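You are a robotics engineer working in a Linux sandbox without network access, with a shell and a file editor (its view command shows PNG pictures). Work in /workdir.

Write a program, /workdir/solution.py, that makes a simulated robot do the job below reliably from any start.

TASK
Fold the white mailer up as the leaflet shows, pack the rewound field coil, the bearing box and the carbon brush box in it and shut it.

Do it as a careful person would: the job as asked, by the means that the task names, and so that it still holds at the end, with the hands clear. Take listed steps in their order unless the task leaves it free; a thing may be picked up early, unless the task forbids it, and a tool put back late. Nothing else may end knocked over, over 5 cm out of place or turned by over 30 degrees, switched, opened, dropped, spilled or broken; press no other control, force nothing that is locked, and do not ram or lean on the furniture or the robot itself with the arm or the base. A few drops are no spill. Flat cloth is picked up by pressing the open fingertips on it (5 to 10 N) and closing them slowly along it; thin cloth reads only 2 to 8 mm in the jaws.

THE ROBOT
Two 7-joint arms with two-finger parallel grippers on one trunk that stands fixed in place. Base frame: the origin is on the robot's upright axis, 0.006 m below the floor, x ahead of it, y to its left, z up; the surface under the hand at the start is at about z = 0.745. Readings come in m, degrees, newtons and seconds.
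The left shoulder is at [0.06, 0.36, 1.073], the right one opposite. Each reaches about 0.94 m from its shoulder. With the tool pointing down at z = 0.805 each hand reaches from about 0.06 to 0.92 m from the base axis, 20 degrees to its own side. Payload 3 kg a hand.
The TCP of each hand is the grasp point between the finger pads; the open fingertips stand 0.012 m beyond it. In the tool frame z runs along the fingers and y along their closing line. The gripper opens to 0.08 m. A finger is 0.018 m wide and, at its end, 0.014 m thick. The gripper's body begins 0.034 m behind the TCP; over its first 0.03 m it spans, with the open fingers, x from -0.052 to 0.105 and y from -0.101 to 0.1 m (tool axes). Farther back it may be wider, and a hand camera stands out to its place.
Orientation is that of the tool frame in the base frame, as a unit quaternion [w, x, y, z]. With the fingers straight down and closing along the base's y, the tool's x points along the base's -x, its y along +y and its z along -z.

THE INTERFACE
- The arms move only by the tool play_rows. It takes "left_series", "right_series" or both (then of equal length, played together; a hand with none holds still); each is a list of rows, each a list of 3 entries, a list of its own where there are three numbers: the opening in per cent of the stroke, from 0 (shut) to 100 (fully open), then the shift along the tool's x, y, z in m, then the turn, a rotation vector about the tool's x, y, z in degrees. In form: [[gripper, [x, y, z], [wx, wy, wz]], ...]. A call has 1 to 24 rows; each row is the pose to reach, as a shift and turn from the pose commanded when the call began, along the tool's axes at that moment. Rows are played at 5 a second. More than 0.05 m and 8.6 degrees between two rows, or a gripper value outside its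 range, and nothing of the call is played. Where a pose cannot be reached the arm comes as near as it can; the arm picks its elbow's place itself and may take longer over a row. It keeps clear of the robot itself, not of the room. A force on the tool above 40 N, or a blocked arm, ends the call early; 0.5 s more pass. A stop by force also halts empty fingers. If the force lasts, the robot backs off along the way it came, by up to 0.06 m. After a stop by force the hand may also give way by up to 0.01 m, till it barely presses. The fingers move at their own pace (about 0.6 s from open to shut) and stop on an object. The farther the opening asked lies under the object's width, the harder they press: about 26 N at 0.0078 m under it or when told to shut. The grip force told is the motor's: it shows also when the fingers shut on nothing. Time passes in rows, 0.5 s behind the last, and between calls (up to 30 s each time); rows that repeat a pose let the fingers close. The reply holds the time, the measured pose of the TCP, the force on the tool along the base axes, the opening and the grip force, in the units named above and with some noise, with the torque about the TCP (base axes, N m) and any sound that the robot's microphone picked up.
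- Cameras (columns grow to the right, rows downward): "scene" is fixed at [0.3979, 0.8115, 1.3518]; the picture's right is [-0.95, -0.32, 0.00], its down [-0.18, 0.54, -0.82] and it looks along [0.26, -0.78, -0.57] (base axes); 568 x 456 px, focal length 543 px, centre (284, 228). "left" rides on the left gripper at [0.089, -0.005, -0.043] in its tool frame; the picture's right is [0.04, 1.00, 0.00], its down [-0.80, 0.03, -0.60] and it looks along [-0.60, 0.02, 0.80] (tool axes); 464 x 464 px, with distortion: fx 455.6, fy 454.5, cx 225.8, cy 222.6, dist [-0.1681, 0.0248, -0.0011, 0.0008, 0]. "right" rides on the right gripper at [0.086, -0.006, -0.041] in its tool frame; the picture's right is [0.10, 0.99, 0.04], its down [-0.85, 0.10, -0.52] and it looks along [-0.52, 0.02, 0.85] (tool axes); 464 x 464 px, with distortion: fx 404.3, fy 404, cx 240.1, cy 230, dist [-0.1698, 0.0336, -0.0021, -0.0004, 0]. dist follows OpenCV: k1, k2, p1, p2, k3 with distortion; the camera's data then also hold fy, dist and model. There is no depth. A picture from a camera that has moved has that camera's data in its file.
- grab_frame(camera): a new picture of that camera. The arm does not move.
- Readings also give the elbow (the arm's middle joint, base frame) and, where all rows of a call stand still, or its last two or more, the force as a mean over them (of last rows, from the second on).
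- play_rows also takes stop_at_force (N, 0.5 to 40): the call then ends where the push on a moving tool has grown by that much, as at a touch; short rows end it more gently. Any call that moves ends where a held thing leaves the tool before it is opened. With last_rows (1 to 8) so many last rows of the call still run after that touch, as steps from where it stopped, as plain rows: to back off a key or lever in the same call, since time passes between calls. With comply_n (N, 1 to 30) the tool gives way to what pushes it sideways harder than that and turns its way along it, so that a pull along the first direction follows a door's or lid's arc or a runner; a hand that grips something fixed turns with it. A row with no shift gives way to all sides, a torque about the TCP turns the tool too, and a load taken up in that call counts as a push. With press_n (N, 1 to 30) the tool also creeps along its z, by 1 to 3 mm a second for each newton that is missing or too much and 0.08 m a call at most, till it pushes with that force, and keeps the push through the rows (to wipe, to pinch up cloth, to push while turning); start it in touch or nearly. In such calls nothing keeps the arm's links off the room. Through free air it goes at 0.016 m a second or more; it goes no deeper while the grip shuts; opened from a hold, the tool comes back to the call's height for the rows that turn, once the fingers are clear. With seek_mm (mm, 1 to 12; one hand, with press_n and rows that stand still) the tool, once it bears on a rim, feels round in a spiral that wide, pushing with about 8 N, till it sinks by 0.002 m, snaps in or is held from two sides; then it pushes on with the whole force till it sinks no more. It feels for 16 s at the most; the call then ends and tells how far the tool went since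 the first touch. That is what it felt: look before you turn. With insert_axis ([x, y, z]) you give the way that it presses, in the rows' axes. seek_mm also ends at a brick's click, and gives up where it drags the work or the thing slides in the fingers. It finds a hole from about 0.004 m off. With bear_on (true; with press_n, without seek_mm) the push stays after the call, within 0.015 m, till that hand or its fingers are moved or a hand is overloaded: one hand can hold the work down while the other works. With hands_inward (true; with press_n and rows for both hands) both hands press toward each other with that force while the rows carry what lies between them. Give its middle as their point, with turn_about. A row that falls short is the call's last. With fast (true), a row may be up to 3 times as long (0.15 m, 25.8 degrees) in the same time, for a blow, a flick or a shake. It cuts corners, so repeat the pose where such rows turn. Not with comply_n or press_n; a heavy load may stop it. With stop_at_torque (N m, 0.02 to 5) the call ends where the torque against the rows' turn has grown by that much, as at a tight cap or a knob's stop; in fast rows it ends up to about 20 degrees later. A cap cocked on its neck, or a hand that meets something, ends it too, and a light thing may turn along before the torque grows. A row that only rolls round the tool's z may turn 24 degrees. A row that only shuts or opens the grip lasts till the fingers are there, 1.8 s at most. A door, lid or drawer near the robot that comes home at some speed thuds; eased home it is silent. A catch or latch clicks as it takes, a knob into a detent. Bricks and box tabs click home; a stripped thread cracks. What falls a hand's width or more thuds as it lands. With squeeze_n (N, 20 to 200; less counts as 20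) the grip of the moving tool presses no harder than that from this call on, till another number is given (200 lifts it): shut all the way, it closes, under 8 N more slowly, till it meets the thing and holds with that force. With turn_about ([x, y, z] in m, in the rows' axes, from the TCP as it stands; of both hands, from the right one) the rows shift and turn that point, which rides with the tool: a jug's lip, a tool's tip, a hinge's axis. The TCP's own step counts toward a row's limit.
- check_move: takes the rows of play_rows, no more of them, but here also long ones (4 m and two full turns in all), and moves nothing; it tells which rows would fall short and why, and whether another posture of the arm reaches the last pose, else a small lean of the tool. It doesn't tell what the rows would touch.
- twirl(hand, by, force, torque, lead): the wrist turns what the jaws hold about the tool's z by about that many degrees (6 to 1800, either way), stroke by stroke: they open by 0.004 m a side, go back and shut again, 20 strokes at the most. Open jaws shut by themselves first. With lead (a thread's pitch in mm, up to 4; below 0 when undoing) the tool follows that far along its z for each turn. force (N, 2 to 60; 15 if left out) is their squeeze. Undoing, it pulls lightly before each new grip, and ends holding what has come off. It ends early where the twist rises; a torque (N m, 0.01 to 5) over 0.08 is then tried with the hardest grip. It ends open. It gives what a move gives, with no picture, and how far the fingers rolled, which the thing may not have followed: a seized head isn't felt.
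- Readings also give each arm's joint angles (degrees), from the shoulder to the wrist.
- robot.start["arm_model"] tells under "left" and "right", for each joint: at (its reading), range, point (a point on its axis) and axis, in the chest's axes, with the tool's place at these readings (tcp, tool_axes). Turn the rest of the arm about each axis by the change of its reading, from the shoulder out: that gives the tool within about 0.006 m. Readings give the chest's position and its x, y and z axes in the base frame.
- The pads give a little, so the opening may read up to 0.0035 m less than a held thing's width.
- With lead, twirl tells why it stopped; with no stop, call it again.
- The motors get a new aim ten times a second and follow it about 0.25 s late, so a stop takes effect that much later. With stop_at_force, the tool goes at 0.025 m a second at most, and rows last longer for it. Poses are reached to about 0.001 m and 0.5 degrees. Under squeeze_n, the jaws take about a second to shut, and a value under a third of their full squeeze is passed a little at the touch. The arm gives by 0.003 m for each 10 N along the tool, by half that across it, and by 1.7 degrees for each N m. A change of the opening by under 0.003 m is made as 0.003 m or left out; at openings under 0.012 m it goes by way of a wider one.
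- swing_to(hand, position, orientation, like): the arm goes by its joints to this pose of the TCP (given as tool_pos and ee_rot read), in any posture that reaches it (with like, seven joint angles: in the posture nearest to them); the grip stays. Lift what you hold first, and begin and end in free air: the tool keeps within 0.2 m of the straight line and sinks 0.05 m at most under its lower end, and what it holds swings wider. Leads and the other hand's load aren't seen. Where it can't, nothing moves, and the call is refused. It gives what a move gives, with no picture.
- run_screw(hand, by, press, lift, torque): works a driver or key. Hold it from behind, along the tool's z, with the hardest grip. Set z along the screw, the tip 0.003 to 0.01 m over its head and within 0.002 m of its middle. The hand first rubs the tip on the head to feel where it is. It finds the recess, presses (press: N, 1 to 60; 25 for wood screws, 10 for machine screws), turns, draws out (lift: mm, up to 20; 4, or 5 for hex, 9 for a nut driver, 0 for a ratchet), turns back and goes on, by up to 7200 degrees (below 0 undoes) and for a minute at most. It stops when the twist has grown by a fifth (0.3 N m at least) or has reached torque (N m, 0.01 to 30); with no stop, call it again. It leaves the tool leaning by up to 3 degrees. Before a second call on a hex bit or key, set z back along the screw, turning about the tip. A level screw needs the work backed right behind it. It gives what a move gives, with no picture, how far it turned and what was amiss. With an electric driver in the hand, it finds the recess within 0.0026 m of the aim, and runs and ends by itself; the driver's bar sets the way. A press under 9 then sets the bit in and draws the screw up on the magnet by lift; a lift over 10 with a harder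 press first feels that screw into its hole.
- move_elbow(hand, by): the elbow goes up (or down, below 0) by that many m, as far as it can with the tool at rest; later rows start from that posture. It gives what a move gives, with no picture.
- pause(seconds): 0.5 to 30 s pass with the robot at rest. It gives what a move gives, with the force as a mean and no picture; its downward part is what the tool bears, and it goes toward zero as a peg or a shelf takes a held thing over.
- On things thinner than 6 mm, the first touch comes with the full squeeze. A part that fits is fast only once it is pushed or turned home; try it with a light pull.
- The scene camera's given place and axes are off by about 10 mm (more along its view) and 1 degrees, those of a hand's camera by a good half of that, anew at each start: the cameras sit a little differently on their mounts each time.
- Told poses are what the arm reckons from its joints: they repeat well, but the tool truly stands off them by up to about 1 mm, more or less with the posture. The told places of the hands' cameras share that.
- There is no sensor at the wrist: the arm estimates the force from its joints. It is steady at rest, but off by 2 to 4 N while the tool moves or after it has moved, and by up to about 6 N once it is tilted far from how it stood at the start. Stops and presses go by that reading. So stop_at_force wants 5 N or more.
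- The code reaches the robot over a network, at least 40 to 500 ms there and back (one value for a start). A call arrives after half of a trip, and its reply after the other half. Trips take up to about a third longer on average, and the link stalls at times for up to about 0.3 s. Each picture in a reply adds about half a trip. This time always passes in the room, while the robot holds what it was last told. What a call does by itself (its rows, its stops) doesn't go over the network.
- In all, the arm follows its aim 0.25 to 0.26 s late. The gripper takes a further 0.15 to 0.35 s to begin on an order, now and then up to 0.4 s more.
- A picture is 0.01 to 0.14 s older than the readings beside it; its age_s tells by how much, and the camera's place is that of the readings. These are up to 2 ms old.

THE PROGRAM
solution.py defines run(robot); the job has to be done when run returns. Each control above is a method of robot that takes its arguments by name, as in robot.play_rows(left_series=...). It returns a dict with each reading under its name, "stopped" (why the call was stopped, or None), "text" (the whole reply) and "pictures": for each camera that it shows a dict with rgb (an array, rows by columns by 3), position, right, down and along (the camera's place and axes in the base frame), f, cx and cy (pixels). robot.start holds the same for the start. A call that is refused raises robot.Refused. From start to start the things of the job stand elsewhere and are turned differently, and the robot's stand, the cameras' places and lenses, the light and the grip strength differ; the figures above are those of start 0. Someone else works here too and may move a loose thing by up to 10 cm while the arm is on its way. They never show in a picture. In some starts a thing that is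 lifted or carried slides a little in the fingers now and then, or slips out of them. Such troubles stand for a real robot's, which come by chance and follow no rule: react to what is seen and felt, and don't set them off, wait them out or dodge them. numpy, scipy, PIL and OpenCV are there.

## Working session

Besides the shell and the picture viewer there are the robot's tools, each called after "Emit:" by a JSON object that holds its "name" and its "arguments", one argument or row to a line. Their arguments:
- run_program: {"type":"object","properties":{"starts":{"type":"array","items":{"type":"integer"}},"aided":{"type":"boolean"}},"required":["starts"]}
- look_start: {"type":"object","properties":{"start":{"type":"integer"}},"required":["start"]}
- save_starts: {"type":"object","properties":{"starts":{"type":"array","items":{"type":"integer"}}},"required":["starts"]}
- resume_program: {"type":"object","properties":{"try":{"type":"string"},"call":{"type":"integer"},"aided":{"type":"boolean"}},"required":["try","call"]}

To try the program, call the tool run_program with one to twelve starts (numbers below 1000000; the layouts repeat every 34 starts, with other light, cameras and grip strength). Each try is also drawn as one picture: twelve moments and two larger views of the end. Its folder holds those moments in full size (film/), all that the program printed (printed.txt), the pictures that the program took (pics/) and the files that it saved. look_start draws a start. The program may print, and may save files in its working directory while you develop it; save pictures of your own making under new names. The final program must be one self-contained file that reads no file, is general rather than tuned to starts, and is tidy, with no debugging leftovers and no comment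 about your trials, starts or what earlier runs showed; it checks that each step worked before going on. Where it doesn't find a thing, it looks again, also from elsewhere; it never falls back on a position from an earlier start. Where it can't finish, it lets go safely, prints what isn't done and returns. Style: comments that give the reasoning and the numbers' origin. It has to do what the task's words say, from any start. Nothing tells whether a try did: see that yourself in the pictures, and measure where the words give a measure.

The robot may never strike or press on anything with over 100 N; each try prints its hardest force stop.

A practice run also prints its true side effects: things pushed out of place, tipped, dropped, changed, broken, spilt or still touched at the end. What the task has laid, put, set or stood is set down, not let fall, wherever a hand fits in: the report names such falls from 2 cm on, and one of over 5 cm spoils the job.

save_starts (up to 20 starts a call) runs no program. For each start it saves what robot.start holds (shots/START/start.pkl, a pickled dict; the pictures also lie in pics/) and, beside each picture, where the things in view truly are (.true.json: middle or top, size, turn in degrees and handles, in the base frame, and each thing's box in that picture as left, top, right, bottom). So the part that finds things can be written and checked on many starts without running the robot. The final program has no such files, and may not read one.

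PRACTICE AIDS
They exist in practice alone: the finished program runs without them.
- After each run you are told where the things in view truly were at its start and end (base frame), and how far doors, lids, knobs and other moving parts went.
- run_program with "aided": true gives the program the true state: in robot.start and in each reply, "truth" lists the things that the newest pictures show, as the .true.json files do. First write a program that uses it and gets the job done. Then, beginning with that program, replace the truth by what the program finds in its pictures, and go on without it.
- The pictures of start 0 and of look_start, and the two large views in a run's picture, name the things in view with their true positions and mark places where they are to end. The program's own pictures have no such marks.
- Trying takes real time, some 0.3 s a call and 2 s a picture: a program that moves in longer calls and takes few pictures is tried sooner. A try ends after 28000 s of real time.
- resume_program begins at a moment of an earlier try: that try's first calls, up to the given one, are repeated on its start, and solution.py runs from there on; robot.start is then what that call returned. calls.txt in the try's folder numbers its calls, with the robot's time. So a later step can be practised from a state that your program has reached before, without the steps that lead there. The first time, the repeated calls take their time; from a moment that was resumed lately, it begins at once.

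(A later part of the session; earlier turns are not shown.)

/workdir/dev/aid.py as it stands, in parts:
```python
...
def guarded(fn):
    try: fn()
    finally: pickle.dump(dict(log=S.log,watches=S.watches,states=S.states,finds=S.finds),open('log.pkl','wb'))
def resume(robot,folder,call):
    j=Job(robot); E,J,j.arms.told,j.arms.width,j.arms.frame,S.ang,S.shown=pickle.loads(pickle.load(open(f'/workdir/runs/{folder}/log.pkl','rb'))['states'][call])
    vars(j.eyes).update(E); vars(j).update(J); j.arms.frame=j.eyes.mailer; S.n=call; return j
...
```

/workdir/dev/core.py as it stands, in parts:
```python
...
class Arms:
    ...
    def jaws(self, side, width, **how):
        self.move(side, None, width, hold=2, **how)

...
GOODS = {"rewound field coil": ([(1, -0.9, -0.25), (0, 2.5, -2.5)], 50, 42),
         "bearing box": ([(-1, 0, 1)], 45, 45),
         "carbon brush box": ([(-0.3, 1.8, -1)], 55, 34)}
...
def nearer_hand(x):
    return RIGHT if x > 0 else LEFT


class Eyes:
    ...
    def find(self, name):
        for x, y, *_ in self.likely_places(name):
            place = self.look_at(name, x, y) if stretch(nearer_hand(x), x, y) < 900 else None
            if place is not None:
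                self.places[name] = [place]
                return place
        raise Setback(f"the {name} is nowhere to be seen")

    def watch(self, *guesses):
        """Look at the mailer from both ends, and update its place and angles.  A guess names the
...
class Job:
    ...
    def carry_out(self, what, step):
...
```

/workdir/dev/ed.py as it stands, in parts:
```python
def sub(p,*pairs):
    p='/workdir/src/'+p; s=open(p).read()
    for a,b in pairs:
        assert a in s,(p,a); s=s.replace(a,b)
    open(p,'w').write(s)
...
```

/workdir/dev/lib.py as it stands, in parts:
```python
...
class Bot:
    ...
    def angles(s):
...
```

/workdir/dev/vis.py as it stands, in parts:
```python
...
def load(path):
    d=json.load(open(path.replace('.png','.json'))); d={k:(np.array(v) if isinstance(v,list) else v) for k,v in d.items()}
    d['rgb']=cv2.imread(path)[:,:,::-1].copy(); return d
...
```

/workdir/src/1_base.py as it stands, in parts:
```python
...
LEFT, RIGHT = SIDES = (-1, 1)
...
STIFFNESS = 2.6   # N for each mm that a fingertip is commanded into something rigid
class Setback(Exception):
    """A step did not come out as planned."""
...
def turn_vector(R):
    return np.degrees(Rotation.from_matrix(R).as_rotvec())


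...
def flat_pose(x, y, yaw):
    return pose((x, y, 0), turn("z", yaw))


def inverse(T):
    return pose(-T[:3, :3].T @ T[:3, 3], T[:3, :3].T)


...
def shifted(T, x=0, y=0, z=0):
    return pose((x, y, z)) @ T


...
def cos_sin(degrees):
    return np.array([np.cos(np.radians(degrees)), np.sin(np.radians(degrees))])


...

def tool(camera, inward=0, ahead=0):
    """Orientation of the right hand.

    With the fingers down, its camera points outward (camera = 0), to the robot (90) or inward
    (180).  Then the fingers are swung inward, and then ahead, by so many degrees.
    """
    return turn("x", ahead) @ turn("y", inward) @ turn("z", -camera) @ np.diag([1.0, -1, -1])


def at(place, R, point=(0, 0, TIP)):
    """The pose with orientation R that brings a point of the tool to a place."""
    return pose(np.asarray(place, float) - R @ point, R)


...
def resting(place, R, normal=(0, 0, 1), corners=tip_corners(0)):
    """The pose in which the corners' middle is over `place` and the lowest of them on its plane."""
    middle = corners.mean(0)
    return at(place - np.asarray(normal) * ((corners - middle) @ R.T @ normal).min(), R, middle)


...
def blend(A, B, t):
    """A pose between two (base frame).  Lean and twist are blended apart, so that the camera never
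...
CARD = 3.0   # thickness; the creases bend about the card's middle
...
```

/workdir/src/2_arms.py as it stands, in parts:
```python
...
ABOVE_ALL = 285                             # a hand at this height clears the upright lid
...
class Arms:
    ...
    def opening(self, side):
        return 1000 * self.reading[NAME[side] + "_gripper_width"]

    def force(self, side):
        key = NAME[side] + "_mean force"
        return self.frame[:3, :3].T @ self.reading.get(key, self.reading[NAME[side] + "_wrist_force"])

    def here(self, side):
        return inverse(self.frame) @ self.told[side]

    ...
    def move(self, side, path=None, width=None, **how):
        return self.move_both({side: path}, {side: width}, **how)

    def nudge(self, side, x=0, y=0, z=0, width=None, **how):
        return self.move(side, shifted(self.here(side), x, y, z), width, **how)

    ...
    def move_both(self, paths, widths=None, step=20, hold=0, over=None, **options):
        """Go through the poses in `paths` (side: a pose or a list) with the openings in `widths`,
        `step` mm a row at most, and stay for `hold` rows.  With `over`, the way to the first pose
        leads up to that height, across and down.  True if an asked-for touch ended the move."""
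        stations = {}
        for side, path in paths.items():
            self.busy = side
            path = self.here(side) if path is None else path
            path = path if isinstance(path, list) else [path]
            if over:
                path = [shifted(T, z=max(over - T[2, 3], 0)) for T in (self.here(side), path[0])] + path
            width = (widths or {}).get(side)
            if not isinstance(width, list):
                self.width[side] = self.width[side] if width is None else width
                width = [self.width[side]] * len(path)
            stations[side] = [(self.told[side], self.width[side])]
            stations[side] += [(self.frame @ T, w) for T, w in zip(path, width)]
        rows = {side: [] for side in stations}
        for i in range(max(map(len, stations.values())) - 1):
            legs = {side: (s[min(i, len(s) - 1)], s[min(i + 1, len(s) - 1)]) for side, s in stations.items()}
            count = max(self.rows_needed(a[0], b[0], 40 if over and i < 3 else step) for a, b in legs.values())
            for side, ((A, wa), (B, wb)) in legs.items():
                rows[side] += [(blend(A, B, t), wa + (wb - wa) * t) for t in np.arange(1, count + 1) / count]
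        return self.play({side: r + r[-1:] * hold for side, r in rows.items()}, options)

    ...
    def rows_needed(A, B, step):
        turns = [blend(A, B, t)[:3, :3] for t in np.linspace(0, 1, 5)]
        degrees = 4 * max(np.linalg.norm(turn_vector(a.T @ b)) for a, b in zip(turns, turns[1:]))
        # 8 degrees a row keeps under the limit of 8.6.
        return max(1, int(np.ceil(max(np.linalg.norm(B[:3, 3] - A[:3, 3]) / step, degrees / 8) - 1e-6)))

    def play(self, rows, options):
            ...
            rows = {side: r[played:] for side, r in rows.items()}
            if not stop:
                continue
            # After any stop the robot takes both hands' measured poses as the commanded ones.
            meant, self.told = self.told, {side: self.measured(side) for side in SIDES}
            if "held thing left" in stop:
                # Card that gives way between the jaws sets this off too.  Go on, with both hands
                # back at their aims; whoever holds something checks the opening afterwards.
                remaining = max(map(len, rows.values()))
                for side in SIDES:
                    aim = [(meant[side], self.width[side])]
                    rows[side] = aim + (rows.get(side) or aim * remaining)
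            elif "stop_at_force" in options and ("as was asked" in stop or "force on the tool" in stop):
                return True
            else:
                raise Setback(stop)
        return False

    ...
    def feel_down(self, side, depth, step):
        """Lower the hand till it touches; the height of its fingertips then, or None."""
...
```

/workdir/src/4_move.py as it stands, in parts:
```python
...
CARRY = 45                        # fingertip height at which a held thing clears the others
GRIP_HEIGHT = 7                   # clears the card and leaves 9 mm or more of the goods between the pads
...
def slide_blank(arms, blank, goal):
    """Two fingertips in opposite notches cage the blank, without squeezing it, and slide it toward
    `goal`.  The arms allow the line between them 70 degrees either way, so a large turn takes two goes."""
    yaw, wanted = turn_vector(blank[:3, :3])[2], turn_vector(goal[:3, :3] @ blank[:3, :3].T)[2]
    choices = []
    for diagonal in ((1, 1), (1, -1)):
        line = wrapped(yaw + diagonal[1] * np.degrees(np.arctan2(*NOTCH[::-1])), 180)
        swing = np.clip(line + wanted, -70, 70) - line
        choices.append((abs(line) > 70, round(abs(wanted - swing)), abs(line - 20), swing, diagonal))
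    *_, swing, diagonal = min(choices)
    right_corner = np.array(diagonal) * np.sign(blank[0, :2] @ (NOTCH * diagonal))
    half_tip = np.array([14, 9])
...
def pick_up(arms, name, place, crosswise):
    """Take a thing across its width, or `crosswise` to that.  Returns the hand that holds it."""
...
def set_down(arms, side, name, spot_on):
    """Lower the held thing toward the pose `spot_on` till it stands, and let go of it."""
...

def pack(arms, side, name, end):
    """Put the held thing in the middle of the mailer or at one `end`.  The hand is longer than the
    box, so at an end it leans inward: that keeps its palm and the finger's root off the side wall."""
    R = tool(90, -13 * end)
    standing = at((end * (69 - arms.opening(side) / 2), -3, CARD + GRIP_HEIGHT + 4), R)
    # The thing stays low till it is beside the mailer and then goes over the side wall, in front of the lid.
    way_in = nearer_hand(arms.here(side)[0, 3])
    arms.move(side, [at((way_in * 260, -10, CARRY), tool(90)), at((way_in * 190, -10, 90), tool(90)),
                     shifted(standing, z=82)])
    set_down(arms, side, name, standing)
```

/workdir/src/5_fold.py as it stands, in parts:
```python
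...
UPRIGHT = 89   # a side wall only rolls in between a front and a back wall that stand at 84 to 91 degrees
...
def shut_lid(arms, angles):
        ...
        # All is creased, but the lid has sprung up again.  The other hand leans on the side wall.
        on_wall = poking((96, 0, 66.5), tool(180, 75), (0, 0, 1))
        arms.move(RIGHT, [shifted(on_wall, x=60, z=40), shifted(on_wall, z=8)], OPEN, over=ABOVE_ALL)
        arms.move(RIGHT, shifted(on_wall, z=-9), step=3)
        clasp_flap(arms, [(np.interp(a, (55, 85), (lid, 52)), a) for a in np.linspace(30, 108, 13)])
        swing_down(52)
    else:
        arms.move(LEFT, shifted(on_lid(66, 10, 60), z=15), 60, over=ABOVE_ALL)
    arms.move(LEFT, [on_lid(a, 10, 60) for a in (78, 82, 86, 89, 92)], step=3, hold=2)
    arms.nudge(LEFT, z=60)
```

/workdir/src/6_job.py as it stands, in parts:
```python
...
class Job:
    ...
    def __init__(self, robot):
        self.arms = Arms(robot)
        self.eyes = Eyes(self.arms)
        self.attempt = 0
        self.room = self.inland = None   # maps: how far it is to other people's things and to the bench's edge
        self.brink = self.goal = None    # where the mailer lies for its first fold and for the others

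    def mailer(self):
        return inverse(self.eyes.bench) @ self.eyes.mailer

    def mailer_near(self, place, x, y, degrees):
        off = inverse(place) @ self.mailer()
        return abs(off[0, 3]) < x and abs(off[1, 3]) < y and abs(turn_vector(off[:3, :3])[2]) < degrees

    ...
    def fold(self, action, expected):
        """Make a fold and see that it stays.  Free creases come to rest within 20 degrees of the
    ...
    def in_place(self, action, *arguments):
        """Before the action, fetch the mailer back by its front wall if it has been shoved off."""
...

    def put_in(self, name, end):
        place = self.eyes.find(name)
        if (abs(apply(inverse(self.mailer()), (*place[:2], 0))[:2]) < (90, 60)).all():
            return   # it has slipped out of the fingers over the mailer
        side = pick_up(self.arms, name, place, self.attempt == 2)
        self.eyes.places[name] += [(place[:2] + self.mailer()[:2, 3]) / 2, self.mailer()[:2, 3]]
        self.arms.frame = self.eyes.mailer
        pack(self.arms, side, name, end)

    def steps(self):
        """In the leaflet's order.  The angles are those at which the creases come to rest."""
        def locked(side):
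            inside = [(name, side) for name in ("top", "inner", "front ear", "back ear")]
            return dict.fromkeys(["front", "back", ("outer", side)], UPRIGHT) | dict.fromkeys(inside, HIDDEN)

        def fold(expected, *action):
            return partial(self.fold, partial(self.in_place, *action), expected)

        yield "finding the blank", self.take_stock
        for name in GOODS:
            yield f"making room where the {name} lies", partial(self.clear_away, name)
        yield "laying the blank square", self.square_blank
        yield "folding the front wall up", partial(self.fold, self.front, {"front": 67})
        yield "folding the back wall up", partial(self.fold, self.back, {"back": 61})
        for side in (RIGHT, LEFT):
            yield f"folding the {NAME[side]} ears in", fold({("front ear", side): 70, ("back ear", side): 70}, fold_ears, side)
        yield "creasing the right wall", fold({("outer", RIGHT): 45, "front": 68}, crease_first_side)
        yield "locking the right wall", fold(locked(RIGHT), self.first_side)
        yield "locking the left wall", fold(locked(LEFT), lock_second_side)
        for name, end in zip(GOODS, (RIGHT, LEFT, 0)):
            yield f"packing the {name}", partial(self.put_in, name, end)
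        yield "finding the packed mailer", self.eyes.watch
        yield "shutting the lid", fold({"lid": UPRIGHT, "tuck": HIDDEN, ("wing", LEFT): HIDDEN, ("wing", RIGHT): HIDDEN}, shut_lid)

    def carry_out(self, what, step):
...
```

View /workdir/runs/080_start12/film.png

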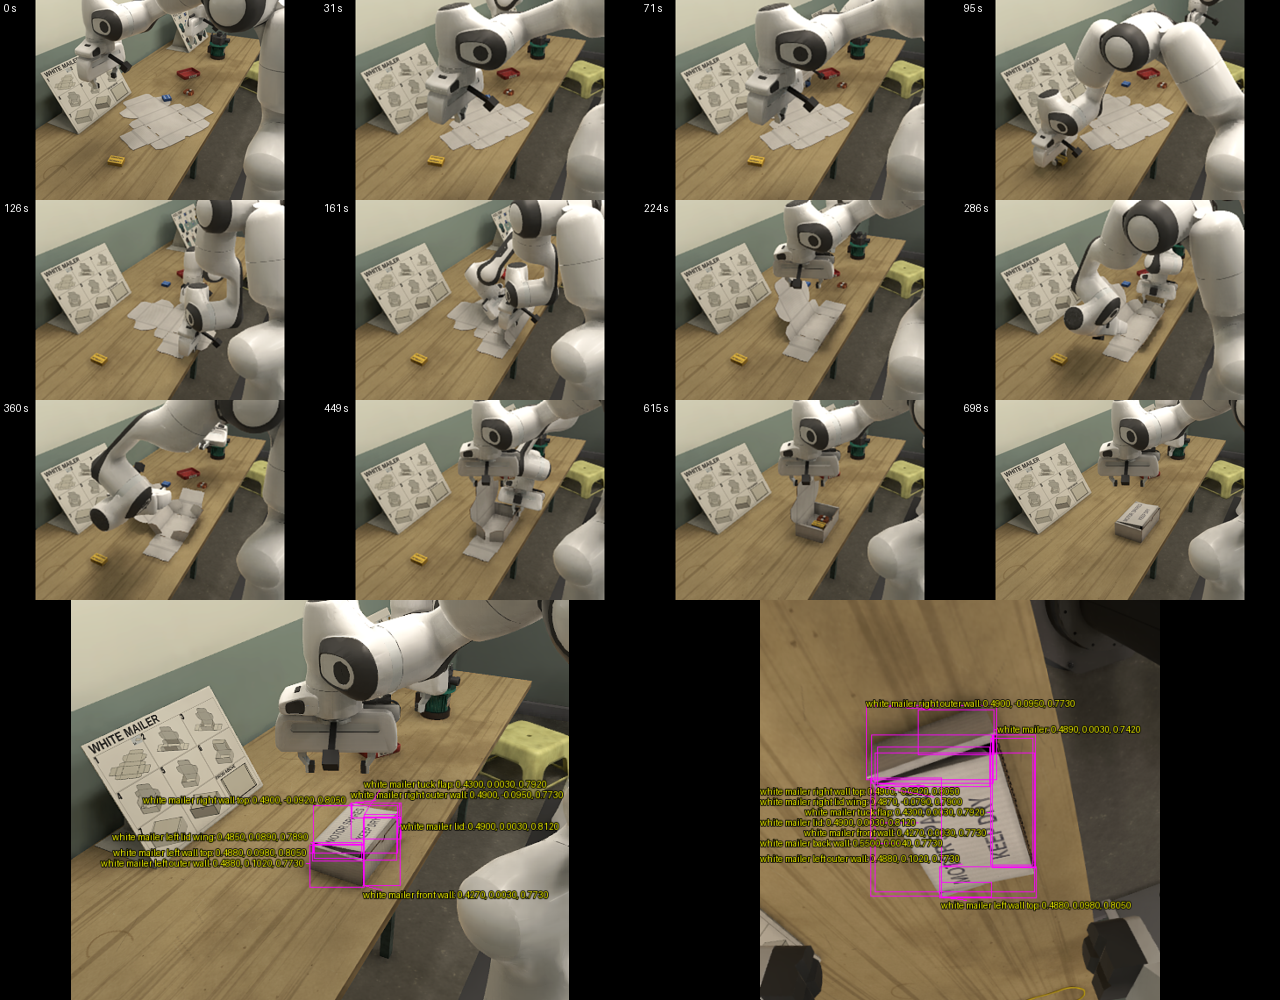

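```bash
cd /workdir && ls runs/080_start12/pics | tail -12; python3 - <<'E'
import cv2,glob,numpy as np
ims=[]
for d in ['080_start12','080_start13','080_start16']:
    fs=sorted(glob.glob(f'runs/{d}/pics/*.png'))
    ims.append(np.vstack([cv2.imread(f) for f in fs[-4:-2]]))
cv2.imwrite('tmp/a.png',np.hstack(ims))
E
./rg 080_start18 166 204
```

```text
313_right.json
313_right.png
328_left.json
328_left.png
343_left.json
343_left.png
344_right.json
344_right.png
382_left.json
382_left.png
383_right.json
383_right.png
167 lock_first_side:79 L[-95,25,84 F-1,-2,6 g80.0] R[245,0,31 F-1,0,4 g0.0/23N] box 0,2,0/0,0,0 
168 bear_down:72 L[-95,25,82 F-2,-2,7 g80.0] 
169 bear_down:72 L[-95,25,78 F-1,-3,7 g80.0] 
170 bear_down:72 L[-95,25,77 F-2,-3,11 g79.8] box 0,1,0/0,0,0 
171 bear_down:72 L[-95,26,76 F-4,-2,18 g80.0] box 0,1,1/-1,0,0 
172 bear_down:72 L[-95,27,76 F-4,-2,21 g80.0] box 0,2,2/-2,0,0 
173 fetch:74 L[-96,5,73 F-3,-1,18 g79.6] box 0,2,0/0,0,0 ro=42 B=70 lbe=66
174 bear_down:72 L[-96,5,73 F-3,-1,18 g79.6] 
175 bear_down:72 L[-96,5,73 F-4,-1,21 g79.6] 
177 raise_side:96 R[104,0,94 F2,-1,3 g0.0/23N] rfe=93 ri=5 rt=7 ro=91 rbe=93
178 fetch:74 L[-96,-7,72 F-3,0,26 g79.6] box 0,1,0/0,0,0 B=82
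179 bear_down:72 L[-96,-7,72 F-3,-1,19 g79.6] box 0,2,0/0,0,0 
180 lock_first_side:91 L[-95,-8,72 F-2,-2,18 g75.4] rbe=90
181 lock_first_side:91 L[-95,-6,71 F-2,-4,19 g70.8] F=70 B=85
182 lock_first_side:91 L[-95,-4,71 F-2,-2,18 g66.4] F=74
183 bear_down:72 L[-95,-4,71 F-3,-2,21 g66.4] 
184 lock_first_side:91 L[-96,-3,70 F-2,-2,21 g62.8] rfe=91
185 lock_first_side:91 L[-96,-3,70 F-1,-2,20 g59.2] F=78
186 lock_first_side:91 L[-96,-1,69 F-2,-1,21 g55.4] F=82
187 lock_first_side:91 L[-96,0,68 F-2,-2,20 g51.8] B=88
188 lock_first_side:91 L[-96,1,67 F-2,-2,21 g48.0] F=88
189 roll_over:13 R[124,0,92 F-1,-1,3 g46.2] box 0,2,1/0,0,0 rt=16 lfe=75 lbe=71
190 roll_over:14 R[82,3,25 F-2,0,3 g46.8] box 0,2,0/0,0,0 ri=45 rt=99 lfe=73
   ! 191 {'stopped': 'stopped in row 6 (right hand): the held thing left the tool; the commanded pose is now the measured one'}
192 press_tabs_home:23 R[93,3,24 F0,-1,2 g27.4] box -1,2,0/0,0,0 ri=90 rt=79 ro=89
193 press_tabs_home:23 R[97,3,25 F-4,0,1 g16.8/4N] ri=110 rt=69
   ! 194 {'stopped': 'stopped in row 3 (right hand): the held thing left the tool; the commanded pose is now the measured one'}
194 press_tabs_home:25 L[-93,2,69 F2,1,10 g48.8] R[97,2,24 F2,1,3 g16.2/2N] box 2,2,0/0,0,0 ri=106 lfe=67 lbe=66
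## While locking the right wall: refused: row 1 steps farther than a row can; nothing moved
195 let_go:41 R[96,1,24 F0,-1,2 g51.2] box 1,2,0/0,0,0 
196 let_go:44 R[83,-8,107 F-1,-1,2 g51.2] box 1,2,0/0,0,1 
197 let_go:46 R[411,-141,314 F-1,-1,3 g51.2] box 1,2,0/0,0,0 L=-1
198 let_go:41 L[-95,4,72 F0,0,9 g79.6] box 1,1,0/0,0,-1 F=79 rbe=78 B=79 lbe=62
199 let_go:44 L[-164,1,91 F1,-1,4 g79.8] ri=58 F=70 B=67
200 let_go:46 L[-425,-65,314 F1,0,0 g79.8] box 1,1,0/0,0,0 rfe=71 rt=49 ro=49
   ~ 201 right 56,-66,-52,149,-46,86,32 > -1,-37,-8,153,-6,64,-5 0.8,-0.2,0.0
202 views_from:30 L[-168,-31,298 F2,0,1 g79.8] R[169,-31,298 F-1,-1,2 g80.0] rbe=70
== 204 watch q0.77 5s moved 0,-1,-1d err 0.7,1.8,0.0/0.4 F=72 B=67 lfe=69 lbe=66(62) rfe=36(71) rbe=40(70) rt=56(49) ri=39(58)
```

View /workdir/tmp/a.png

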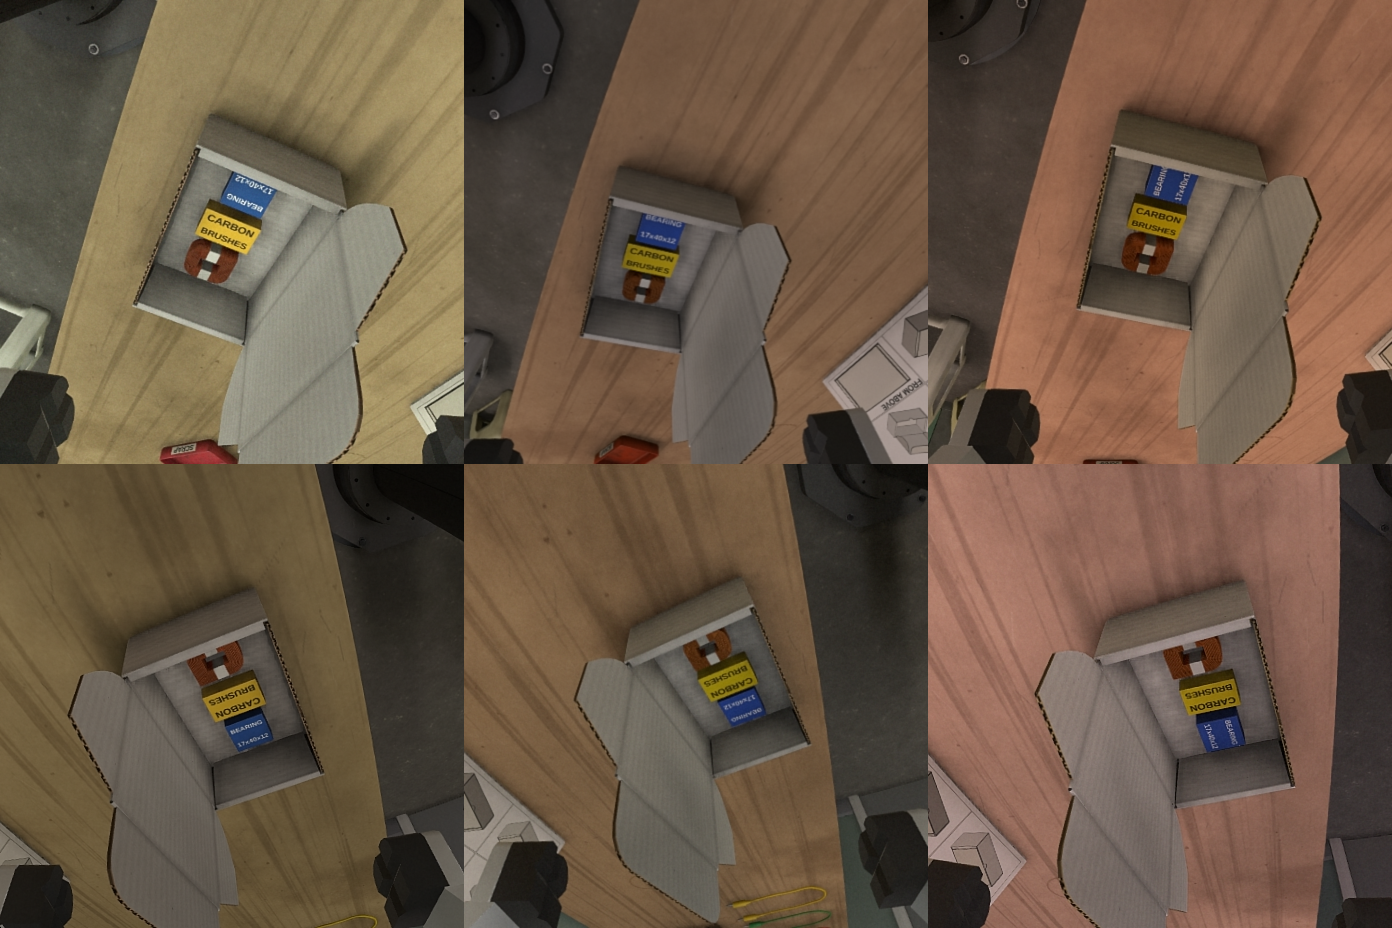

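```bash
cd /workdir && grep -h "shut_lid:11" runs/08*/out.txt runs/078*/out.txt | cut -c1-100; grep -h "^## While" runs/0[678]*/out.txt | sort | uniq -c | sort -rn | cut -c1-170; python3 - <<'E'
import json,glob,collections
S=collections.defaultdict(set)
for f in glob.glob('shots/*/pics/*.true.json'):
    d=json.load(open(f)); d=d if isinstance(d,list) else d.get('things',d)
    for t in d:
        if 'mailer' not in t['name'] and 'size' in t: S[t['name']].add(tuple(round(x*1000) for x in t['size']))
for k,v in S.items(): print(k,sorted(v))
E
```

```text
330 shut_lid:11 L[0,-59,72 F-9,-6,31 g60.4] L=82 T=96
312 shut_lid:11 L[0,-61,59 F0,-2,6 g59.8] L=91 T=88
328 shut_lid:11 L[0,-61,58 F-1,-1,2 g59.6] L=91 T=89
368 shut_lid:11 L[0,-60,58 F2,-1,3 g60.2] T=89 L=91
329 shut_lid:11 L[0,-60,59 F0,-1,3 g59.8] L=91 T=89
343 shut_lid:11 L[0,-61,59 F-1,0,6 g59.9] L=91 T=88
     10 ## While locking the right wall: the right side wall does not go over its ears
      8 ## While laying the blank square: a fingertip came down on the card
      6 ## While shutting the lid: it did not stay folded
      3 ## While shutting the lid: the right hand does not hold the tuck flap
      3 ## While folding the left ears in: left hand out of reach, approached as far as the arm can
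      2 ## While making room where the rewound field coil lies: the right hand does not hold the rewound field coil
      2 ## While locking the right wall: it did not stay folded
      1 ## While shutting the lid: stopped in row 4 (left hand): the force on the tool passed its limit at 57 N (the readings are from after the stop); the commanded pose
      1 ## While shutting the lid: stopped in row 4 (left hand): the force on the tool passed its limit at 43 N (the readings are from after the stop); the commanded pose
      1 ## While shutting the lid: stopped in row 3 (left hand): the force on the tool passed its limit at 40 N (the readings are from after the stop); the commanded pose
      1 ## While packing the rewound field coil: the left hand does not hold the rewound field coil
      1 ## While packing the carbon brush box: the right hand does not hold the carbon brush box
      1 ## While packing the bearing box: the left hand does not hold the bearing box
      1 ## While making room where the rewound field coil lies: a finger came down on something at the rewound field coil
      1 ## While making room where the carbon brush box lies: the right hand does not hold the carbon brush box
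      1 ## While making room where the carbon brush box lies: a finger came down on something at the carbon brush box
      1 ## While locking the right wall: stopped in row 3 (right hand): the force on the tool passed its limit at 47 N (the readings are from after the stop); the command
      1 ## While locking the right wall: stopped in row 3 (right hand): the force on the tool passed its limit at 43 N (the readings are from after the stop); the command
      1 ## While locking the right wall: stopped in row 3 (right hand): the force on the tool passed its limit at 40 N (the readings are from after the stop); the command
      1 ## While locking the right wall: refused: row 1 steps farther than a row can; nothing moved
      1 ## While locking the left wall: stopped in row 15 (right hand): the force on the tool passed its limit at 46 N (the readings are from after the stop); the command
      1 ## While locking the left wall: stopped in row 15 (right hand): the force on the tool passed its limit at 40 N (the readings are from after the stop); the command
      1 ## While folding the right ears in: stopped in row 14 (right hand): the force on the tool passed its limit at 40 N (the readings are from after the stop); the com
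      1 ## While folding the left ears in: stopped in row 22 (right hand): the force on the tool passed its limit at 43 N (the readings are from after the stop); the comm
      1 ## While folding the left ears in: stopped in row 15 (right hand): the force on the tool passed its limit at 40 N (the readings are from after the stop); the comm
rewound field coil [(46, 39, 19), (47, 40, 18), (48, 40, 17), (48, 40, 18), (48, 40, 19), (49, 41, 19), (50, 42, 17), (50, 42, 18), (51, 43, 17), (51, 43, 19), (52, 44, 17), (52, 44, 18), (53, 44, 17), (54, 45, 17)]
bearing box [(42, 42, 16), (42, 42, 17), (42, 42, 18), (43, 43, 16), (43, 43, 17), (43, 43, 18), (44, 44, 16), (44, 44, 18), (45, 45, 18), (46, 46, 16), (46, 46, 17), (46, 46, 18), (48, 48, 16), (48, 48, 18), (49, 49, 17)]
carbon brush box [(51, 31, 18), (51, 31, 19), (51, 32, 17), (52, 32, 17), (52, 32, 18), (53, 33, 17), (53, 33, 19), (55, 34, 17), (55, 34, 18), (57, 35, 17), (57, 35, 18), (57, 35, 19), (57, 36, 19), (58, 36, 17), (59, 36, 18), (59, 37, 18), (60, 37, 17)]
scrap tray [(128, 94, 24)]
```

```bash
cd /workdir && cat dev/ed.py; python3 - <<'E'
import sys; sys.path.insert(0,'dev')
from ed import *
sub('2_arms.py',('''                remaining = max(map(len, rows.values()))
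                for side in SIDES:
                    aim = [(meant[side], self.width[side])]
                    rows[side] = aim + (rows.get(side) or aim * remaining)
''','''                remaining = max(map(len, rows.values()))
                count = max(self.rows_needed(self.told[side], meant[side], 20) for side in SIDES)
                for side in SIDES:
                    back = [(blend(self.told[side], meant[side], t), self.width[side]) for t in fractions(count)]
                    rows[side] = back + (rows.get(side) or back[-1:] * remaining)
'''),('for t in np.arange(1, count + 1) / count]','for t in fractions(count)]'))
sub('1_base.py',('''def tool(camera,''','''def fractions(count):
    return np.arange(1, count + 1) / count


def tool(camera,'''))
s=open('src/4_move.py').read()
i=s.index('def pack(')
s=s[:i]+'''def place_in_row(end, width):
    """Where a thing of this width is to lie: in the middle of the mailer or at one `end`.  On the left
    the outer finger just has room; on the right the lid's wing comes down at x = 73."""
    return np.array([end * (66.5 - width / 2) - 2.5, -3])


def clear_of_lid(name, x, y, heading):
    """Whether the wings (at x = -82 and 73) and the tuck flap (y = -55) pass a thing that lies so."""
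    _, length, width = GOODS[name]
    along, across = abs(cos_sin(heading)) @ ((length, width), (width, length)) / 2
    return -80 + along < x < 71 - along and y > -52 + across


def pack(arms, side, name, end):
    """The hand is longer than the box, so at an `end` it leans inward: that keeps its palm and the
    finger's root off the side wall."""
    standing = at((*place_in_row(end, arms.opening(side)), CARD + GRIP_HEIGHT + 4), tool(90, -13 * end))
    # The thing stays low till it is beside the mailer and then goes over the side wall, in front of the lid.
    way_in = nearer_hand(arms.here(side)[0, 3])
    arms.move(side, [at((way_in * 260, -10, CARRY), tool(90)), at((way_in * 190, -10, 90), tool(90)),
                     shifted(standing, z=82)])
    set_down(arms, side, name, standing)


def drag(arms, start, end):
    """Close to a wall the fingers have no room round a thing, so they draw it away by its top."""
    side = nearer_hand(start[0])
    start = (start[0], min(start[1], 5))   # any farther back, the hand would come down on the lid
    R = tool(90, 13 * np.sign(end[0] - start[0]))
    arms.move(side, [resting((start[0], -10, 110), R), resting((*start, 30), R)], 0, over=ABOVE_ALL, hold=1)
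    top = arms.feel_down(side, 18, step=1.5)
    if top is not None:
        arms.move(side, [resting((*place, top - 6 / STIFFNESS), R) for place in (start, end)], step=4, hold=1)
    arms.nudge(side, z=90, step=10)


'''
open('src/4_move.py','w').write(s)
s=open('src/6_job.py').read()
i=s.index('    def put_in('); j=s.index('    def steps(')
s=s[:i]+'''    def put_in(self, name):
        """Look and act till the thing is seen to lie well.  If it slips on the way, it may land anywhere."""
        arms, eyes = self.arms, self.eyes
        for _ in range(5):
            place = eyes.find(name)
            lies = inverse(self.mailer()) @ flat_pose(*place)
            x, y, heading = *lies[:2, 3], yaw_of(lies)
            if abs(x) < 90 and abs(y) < 60:
                end = round(x / 55)
                if clear_of_lid(name, x, y, heading):
                    self.free_ends = [free for free in self.free_ends if free != end]
                    return
                eyes.watch()
                drag(arms, (x, y), place_in_row(end, 60))
            elif abs(x) < 210 and abs(y) < 40:
                eyes.watch()
                drag(arms, (x, y), (np.sign(x) * 260, -20))
            else:
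                side = pick_up(arms, name, place, self.attempt == 2)
                middle = self.mailer()[:2, 3]
                eyes.places[name] = [place, (place[:2] + middle) / 2, middle]
                arms.frame = eyes.mailer
                pack(arms, side, name, self.free_ends[0])
                eyes.places[name].reverse()
        raise Setback("it does not lie well in the mailer")

    def shut(self):
        shut = {"lid": UPRIGHT} | dict.fromkeys(["tuck", ("wing", LEFT), ("wing", RIGHT)], HIDDEN)
        self.eyes.watch(*[shut, dict.fromkeys(shut, 0)] * bool(self.attempt))
        self.in_place(shut_lid)
        self.eyes.watch(shut)
        if self.eyes.angles["lid"] < UPRIGHT - 8:
            raise Setback("it has sprung up again")

'''+s[j:]
open('src/6_job.py','w').write(s)
sub('6_job.py',('''        for name, end in zip(GOODS, (RIGHT, LEFT, 0)):
            yield f"packing the {name}", partial(self.put_in, name, end)
        yield "finding the packed mailer", self.eyes.watch
        yield "shutting the lid", fold({"lid": UPRIGHT, "tuck": HIDDEN, ("wing", LEFT): HIDDEN, ("wing", RIGHT): HIDDEN}, shut_lid)
''','''        for name in GOODS:
            yield f"packing the {name}", partial(self.put_in, name)
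        yield "shutting the lid", self.shut
'''),('''        self.brink = self.goal = None    # where the mailer lies for its first fold and for the others
''','''        self.brink = self.goal = None    # where the mailer lies for its first fold and for the others
        self.free_ends = [RIGHT, LEFT, 0]
'''),('abs(turn_vector(off[:3, :3])[2]) < degrees','abs(yaw_of(off)) < degrees'))
sub('1_base.py',('''def inverse(T):''','''def yaw_of(T):
    return turn_vector(T[:3, :3])[2]


def inverse(T):'''))
sub('4_move.py',('yaw, wanted = turn_vector(blank[:3, :3])[2], turn_vector(goal[:3, :3] @ blank[:3, :3].T)[2]','yaw, wanted = yaw_of(blank), yaw_of(goal @ inverse(blank))'))
sub('5_fold.py',('''step=3, hold=2)
    arms.nudge(LEFT, z=60)
''','''step=3, hold=2)
    blocked = arms.force(LEFT)[2] > 18   # home, the lid stops the finger 2 mm short of its aim, with 6 N
    arms.nudge(LEFT, z=60)
    if blocked:
        raise Setback("something keeps the lid from going home")
'''))
E
sed -i 's/12-14 pack,15 watch,16 shut/12-14 pack,15 shut/' res; ./res 080_start12 255 12 15
```

```text
def sub(p,*pairs):
    p='/workdir/src/'+p; s=open(p).read()
    for a,b in pairs:
        assert a in s,(p,a); s=s.replace(a,b)
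    open(p,'w').write(s)
def between(p,a,b,new):
    p='/workdir/src/'+p; s=open(p).read(); i=s.index(a); j=s.index(b,i) if b else len(s); open(p,'w').write(s[:i]+new+s[j:])
```

Emit:
{"name": "resume_program", "arguments": {
  "try": "080_start12",
  "call": 255,
  "aided": true
}}

```text
start 12: the program ran to its end; ended at 709 s after 87 calls; force stops 0; side effects: none; picture: runs/081_start12/film.png
truly, at the start (base frame, m): white mailer middle [0.532, 0.004, 0.742], turned -114.0 degrees; rewound field coil middle [0.575, -0.302, 0.748], turned 172.0 degrees; white mailer inside top [0.536, 0.003, 0.743], turned -114.0 degrees; bearing box middle [0.649, -0.182, 0.751], turned 135.0 degrees; carbon brush box middle [0.589, 0.324, 0.749], turned 16.0 degrees; white mailer left inner wall middle [0.613, 0.186, 0.742], turned to 0.0 degrees (shut 90.0, open 0.0); white mailer left wall top middle [0.599, 0.155, 0.742], turned to 0.0 degrees (shut 90.0, open 0.0); white mailer right inner wall middle [0.451, -0.177, 0.742], turned to 0.0 degrees (shut 90.0, open 0.0); white mailer right back ear middle [0.566, -0.145, 0.742], turned to 0.0 degrees (shut 90.0, open 0.0); white mailer right wall top middle [0.465, -0.146, 0.742], turned to 0.0 degrees (shut 90.0, open 0.0); white mailer right lid wing middle [0.656, -0.172, 0.742], turned to -0.0 degrees (shut 90.0, open 0.0); white mailer left outer wall middle [0.585, 0.123, 0.742], turned to 0.0 degrees (shut 90.0, open 0.0); white mailer right outer wall middle [0.479, -0.114, 0.742], turned to 0.0 degrees (shut 90.0, open 0.0); white mailer left front ear middle [0.498, 0.154, 0.742], turned to -0.0 degrees (shut 90.0, open 0.0); white mailer left back ear middle [0.666, 0.079, 0.742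], turned to 0.0 degrees (shut 90.0, open 0.0); white mailer right front ear middle [0.398, -0.07, 0.742], turned to -0.0 degrees (shut 90.0, open 0.0)
truly, at the end (base frame, m): white mailer left wall top middle [0.49, 0.1, 0.805], turned to 88.6 degrees (shut 90.0, open 0.0); white mailer right wall top middle [0.494, -0.091, 0.805], turned to 89.8 degrees (shut 90.0, open 0.0); white mailer left lid wing middle [0.49, 0.091, 0.779], turned to 92.2 degrees (shut 90.0, open 0.0); white mailer right lid wing middle [0.494, -0.077, 0.779], turned to 102.8 degrees (shut 90.0, open 0.0); white mailer left outer wall middle [0.49, 0.103, 0.773], turned to 89.6 degrees (shut 90.0, open 0.0); white mailer right outer wall middle [0.494, -0.094, 0.773], turned to 89.6 degrees (shut 90.0, open 0.0); white mailer left inner wall middle [0.49, 0.096, 0.774], turned to 90.7 degrees (shut 90.0, open 0.0); white mailer right inner wall middle [0.494, -0.087, 0.774], turned to 89.5 degrees (shut 90.0, open 0.0); white mailer lid middle [0.492, 0.005, 0.802], turned to 91.0 degrees (shut 90.0, open 0.0); white mailer front wall middle [0.43, 0.003, 0.773], turned to 89.2 degrees (shut 90.0, open 0.0); white mailer tuck flap middle [0.433, 0.003, 0.772], turned to 88.6 degrees (shut 90.0, open 0.0); white mailer back wall middle [0.553, 0.006, 0.773], turned to 91.2 degrees (shut 90.0, open 0.0)
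truly, parts that move: white mailer left inner wall turns from 90 (shut) to 0 (open) degrees: 0 at the start, 0 to 110.1 on the way, 90.7 at the end; white mailer left wall top turns from 90 (shut) to 0 (open) degrees: 0 at the start, -0.2 to 99.3 on the way, 88.6 at the end; white mailer right inner wall turns from 90 (shut) to 0 (open) degrees: 0 at the start, -0.1 to 107.8 on the way, 89.5 at the end; white mailer right back ear turns from 90 (shut) to 0 (open) degrees: 0 at the start, 0 to 127.3 on the way, 89.6 at the end; white mailer right wall top turns from 90 (shut) to 0 (open) degrees: 0 at the start, -0.1 to 99.3 on the way, 89.8 at the end; white mailer right lid wing turns from 90 (shut) to 0 (open) degrees: -0 at the start, -0 to 172 on the way, 102.8 at the end; white mailer left outer wall turns from 90 (shut) to 0 (open) degrees: 0 at the start, -1.8 to 90.4 on the way, 89.6 at the end; white mailer right outer wall turns from 90 (shut) to 0 (open) degrees: 0 at the start, -0.1 to 91.4 on the way, 89.6 at the end
```

```bash
cd /workdir; ./rg 081_start12 255 345 | grep "==\|^##\|drag\|shut_lid"
```

```text
== 257 look field 413,541,92 err -1,-2,2d
== 270 look field 40,487,94 err 0,0,0d
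== 272 look box 326,730,90 err -1,-2,0d
== 287 look box -54,483,3 err 1,0,-1d
== 289 look brush -349,652,90 err 1,0,0d
== 303 look brush -7,484,93 err 0,1,-1d
== 306 watch q0.68 0s moved 0,0,-0d err 0.6,1.2,0.1/0.4 F=94(89)
337 shut_lid:44 L[0,-60,58 F-3,0,0 g60.1] L=91 T=89
338 shut_lid:46 L[0,-61,118 F-2,-2,-2 g60.1] 
== 342 watch q0.80 1s moved 0,3,-2d err 0.5,2.2,0.1/-0.8 F=94(89) L=92 T=90 lw=90 rw=90(103)
```

```bash
cd /workdir && cat > drop <<'G'
#!/bin/bash
# ./drop folder call x1 x2 x3 : dev only, lets each good go once at that x (mailer frame)
cat > /workdir/solution.py <<F
import sys; sys.path.insert(0,'/workdir/dev')
import core, aid
from core import *
def run(robot):
    j=aid.resume(robot,'$1',$2)
    X=dict(zip(GOODS,($3,$4,$5))); real=core.pack
    def pack(arms,side,name,end):
        x=X.pop(name,None)
        if x is None: return real(arms,side,name,end)
        w=nearer_hand(arms.here(side)[0,3])
        arms.move(side,[at((w*260,-10,CARRY),tool(90)),at((w*190,-10,90),tool(90)),at((x,-8,92),tool(90,-6*end))])
        arms.jaws(side,70); raise Setback('dev drop')
    core.pack=pack
    aid.guarded(lambda:all(j.carry_out(*s) for s in list(j.steps())[12:]))
F
/workdir/build
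G
chmod +x drop; ./drop 080_start12 255 70 125 -85
```

```text
(no output)
```

Emit:
{"name": "resume_program", "arguments": {
  "try": "080_start12",
  "call": 255,
  "aided": true
}}

```text
start 12: the program ran to its end; ended at 821 s after 162 calls; force stops 2, the hardest at 46 N; side effects: mb coil was dropped, not set down; mb brushes was dropped, not set down; rewound field coil was let fall 7 cm into its place; carbon brush box was let fall 6 cm into its place; picture: runs/082_start12/film.png
truly, at the start (base frame, m): white mailer middle [0.532, 0.004, 0.742], turned -114.0 degrees; rewound field coil middle [0.575, -0.302, 0.748], turned 172.0 degrees; white mailer inside top [0.536, 0.003, 0.743], turned -114.0 degrees; bearing box middle [0.649, -0.182, 0.751], turned 135.0 degrees; carbon brush box middle [0.589, 0.324, 0.749], turned 16.0 degrees; white mailer left inner wall middle [0.613, 0.186, 0.742], turned to 0.0 degrees (shut 90.0, open 0.0); white mailer left wall top middle [0.599, 0.155, 0.742], turned to 0.0 degrees (shut 90.0, open 0.0); white mailer right inner wall middle [0.451, -0.177, 0.742], turned to 0.0 degrees (shut 90.0, open 0.0); white mailer right back ear middle [0.566, -0.145, 0.742], turned to 0.0 degrees (shut 90.0, open 0.0); white mailer right wall top middle [0.465, -0.146, 0.742], turned to 0.0 degrees (shut 90.0, open 0.0); white mailer right lid wing middle [0.656, -0.172, 0.742], turned to -0.0 degrees (shut 90.0, open 0.0); white mailer left outer wall middle [0.585, 0.123, 0.742], turned to 0.0 degrees (shut 90.0, open 0.0); white mailer right outer wall middle [0.479, -0.114, 0.742], turned to 0.0 degrees (shut 90.0, open 0.0); white mailer left front ear middle [0.498, 0.154, 0.742], turned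 to -0.0 degrees (shut 90.0, open 0.0); white mailer left back ear middle [0.666, 0.079, 0.742], turned to 0.0 degrees (shut 90.0, open 0.0); white mailer right front ear middle [0.398, -0.07, 0.742], turned to -0.0 degrees (shut 90.0, open 0.0)
truly, at the end (base frame, m): white mailer middle [0.488, 0.004, 0.742], turned -86.0 degrees; rewound field coil middle [0.481, -0.043, 0.751], turned -176.0 degrees; white mailer inside top [0.492, 0.004, 0.743], turned -86.0 degrees; bearing box middle [0.482, 0.053, 0.751], turned -176.0 degrees; carbon brush box middle [0.466, 0.078, 0.776], turned -1.0 degrees; white mailer left lid wing middle [0.544, 0.118, 0.866], turned to 0.3 degrees (shut 90.0, open 0.0); white mailer right lid wing middle [0.559, -0.102, 0.866], turned to 0.2 degrees (shut 90.0, open 0.0); white mailer left wall top middle [0.482, 0.099, 0.805], turned to 88.7 degrees (shut 90.0, open 0.0); white mailer right wall top middle [0.495, -0.091, 0.805], turned to 90.0 degrees (shut 90.0, open 0.0); scrap tray middle [0.675, -0.51, 0.752], turned -120.0 degrees; white mailer left outer wall middle [0.482, 0.102, 0.773], turned to 89.6 degrees (shut 90.0, open 0.0)
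truly, parts that move: white mailer left inner wall turns from 90 (shut) to 0 (open) degrees: 0 at the start, 0 to 90.7 on the way, 90.7 at the end; white mailer left wall top turns from 90 (shut) to 0 (open) degrees: 0 at the start, 0 to 88.7 on the way, 88.7 at the end; white mailer right inner wall turns from 90 (shut) to 0 (open) degrees: 0 at the start, 0 to 89.4 on the way, 89.4 at the end; white mailer right back ear turns from 90 (shut) to 0 (open) degrees: 0 at the start, 0 to 89.5 on the way, 89.5 at the end; white mailer right wall top turns from 90 (shut) to 0 (open) degrees: 0 at the start, 0 to 90 on the way, 90 at the end; white mailer right lid wing turns from 90 (shut) to 0 (open) degrees: -0 at the start, -0 to 0.2 on the way, 0.2 at the end; white mailer left outer wall turns from 90 (shut) to 0 (open) degrees: 0 at the start, 0 to 89.6 on the way, 89.6 at the end; white mailer right outer wall turns from 90 (shut) to 0 (open) degrees: 0 at the start, 0 to 89.6 on the way, 89.6 at the end
While packing the rewound field coil: dev drop
While packing the rewound field coil: stopped in row 22 (right hand): the force on the tool passed its limit at 42 N (the readings are from after the stop); the commanded pose is now the measured one
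While packing the bearing box: dev drop
While packing the carbon brush box: dev drop
While packing the carbon brush box: stopped in row 22 (left hand): the force on the tool passed its limit at 46 N (the readings are from after the stop); the commanded pose is now the measured one
While packing the carbon brush box: the carbon brush box is nowhere to be seen
While packing the carbon brush box: the carbon brush box is nowhere to be seen
```

```bash
cd /workdir && ./lf 1 0 | grep "==\|^##\|drag\|shut_lid\|^   !" | cut -c1-170
```

```text
== 257 look field 413,542,92 err -1,-1,2d
## While packing the rewound field coil: dev drop
== 271 look field None
== 273 look field 51,482,94 err -5,0,1d
== 276 watch q0.67 0s moved 0,0,-0d err 0.7,1.4,0.1/0.4 F=94(89)
   ! 277 {'stopped': 'stopped in row 22 (right hand): the force on the tool passed its limit at 42 N (the readings are from after the stop); the commanded pose is now the
277 drag:49 R[55,-9,47 F1,1,0 g9.2/3N] 
## While packing the rewound field coil: stopped in row 22 (right hand): the force on the tool passed its limit at 42 N (the readings are from after the stop); the comman
== 285 look field 42,480,94 err -1,-1,-0d
== 287 look box 326,730,90 err -1,-2,0d
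## While packing the bearing box: dev drop
== 302 look box None
== 304 look box 120,490,4 err -1,1,-0d
== 307 watch q0.65 0s moved 1,0,0d err 0.3,1.4,0.1/0.3 F=94(89)
308 drag:49 R[125,-4,32 F1,1,0 g0.0/25N] box 0,1,0/0,0,0 
309 drag:50 R[125,-4,19 F1,0,-1 g0.0/26N] 
310 drag:50 R[125,-4,19 F1,-2,4 g0.0/25N] 
311 drag:50 R[126,-4,19 F0,0,-1 g0.0/25N] 
313 drag:52 R[259,-19,19 F-3,1,6 g0.0/25N] 
314 drag:53 R[260,-20,106 F1,1,-1 g0.0/25N] 
== 317 look box 252,481,3 err -3,-1,-1d
== 330 look box -51,482,3 err 1,0,-0d
== 332 look brush -349,652,90 err 1,0,0d
## While packing the carbon brush box: dev drop
== 346 look brush None
== 348 look brush -65,460,79 err 9,-6,-0d
== 351 watch q0.68 0s moved 0,0,0d err 0.2,1.4,0.1/0.3 F=94(89)
   ! 352 {'stopped': 'stopped in row 22 (left hand): the force on the tool passed its limit at 46 N (the readings are from after the stop); the commanded pose is now the 
352 drag:49 L[-57,-19,53 F-2,-1,2 g0.7] 
## While packing the carbon brush box: stopped in row 22 (left hand): the force on the tool passed its limit at 46 N (the readings are from after the stop); the commanded
== 360 look brush None
== 371 look brush None
== 373 look brush None
## While packing the carbon brush box: the carbon brush box is nowhere to be seen
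== 390 look brush None
== 401 look brush None
## While packing the carbon brush box: the carbon brush box is nowhere to be seen
```

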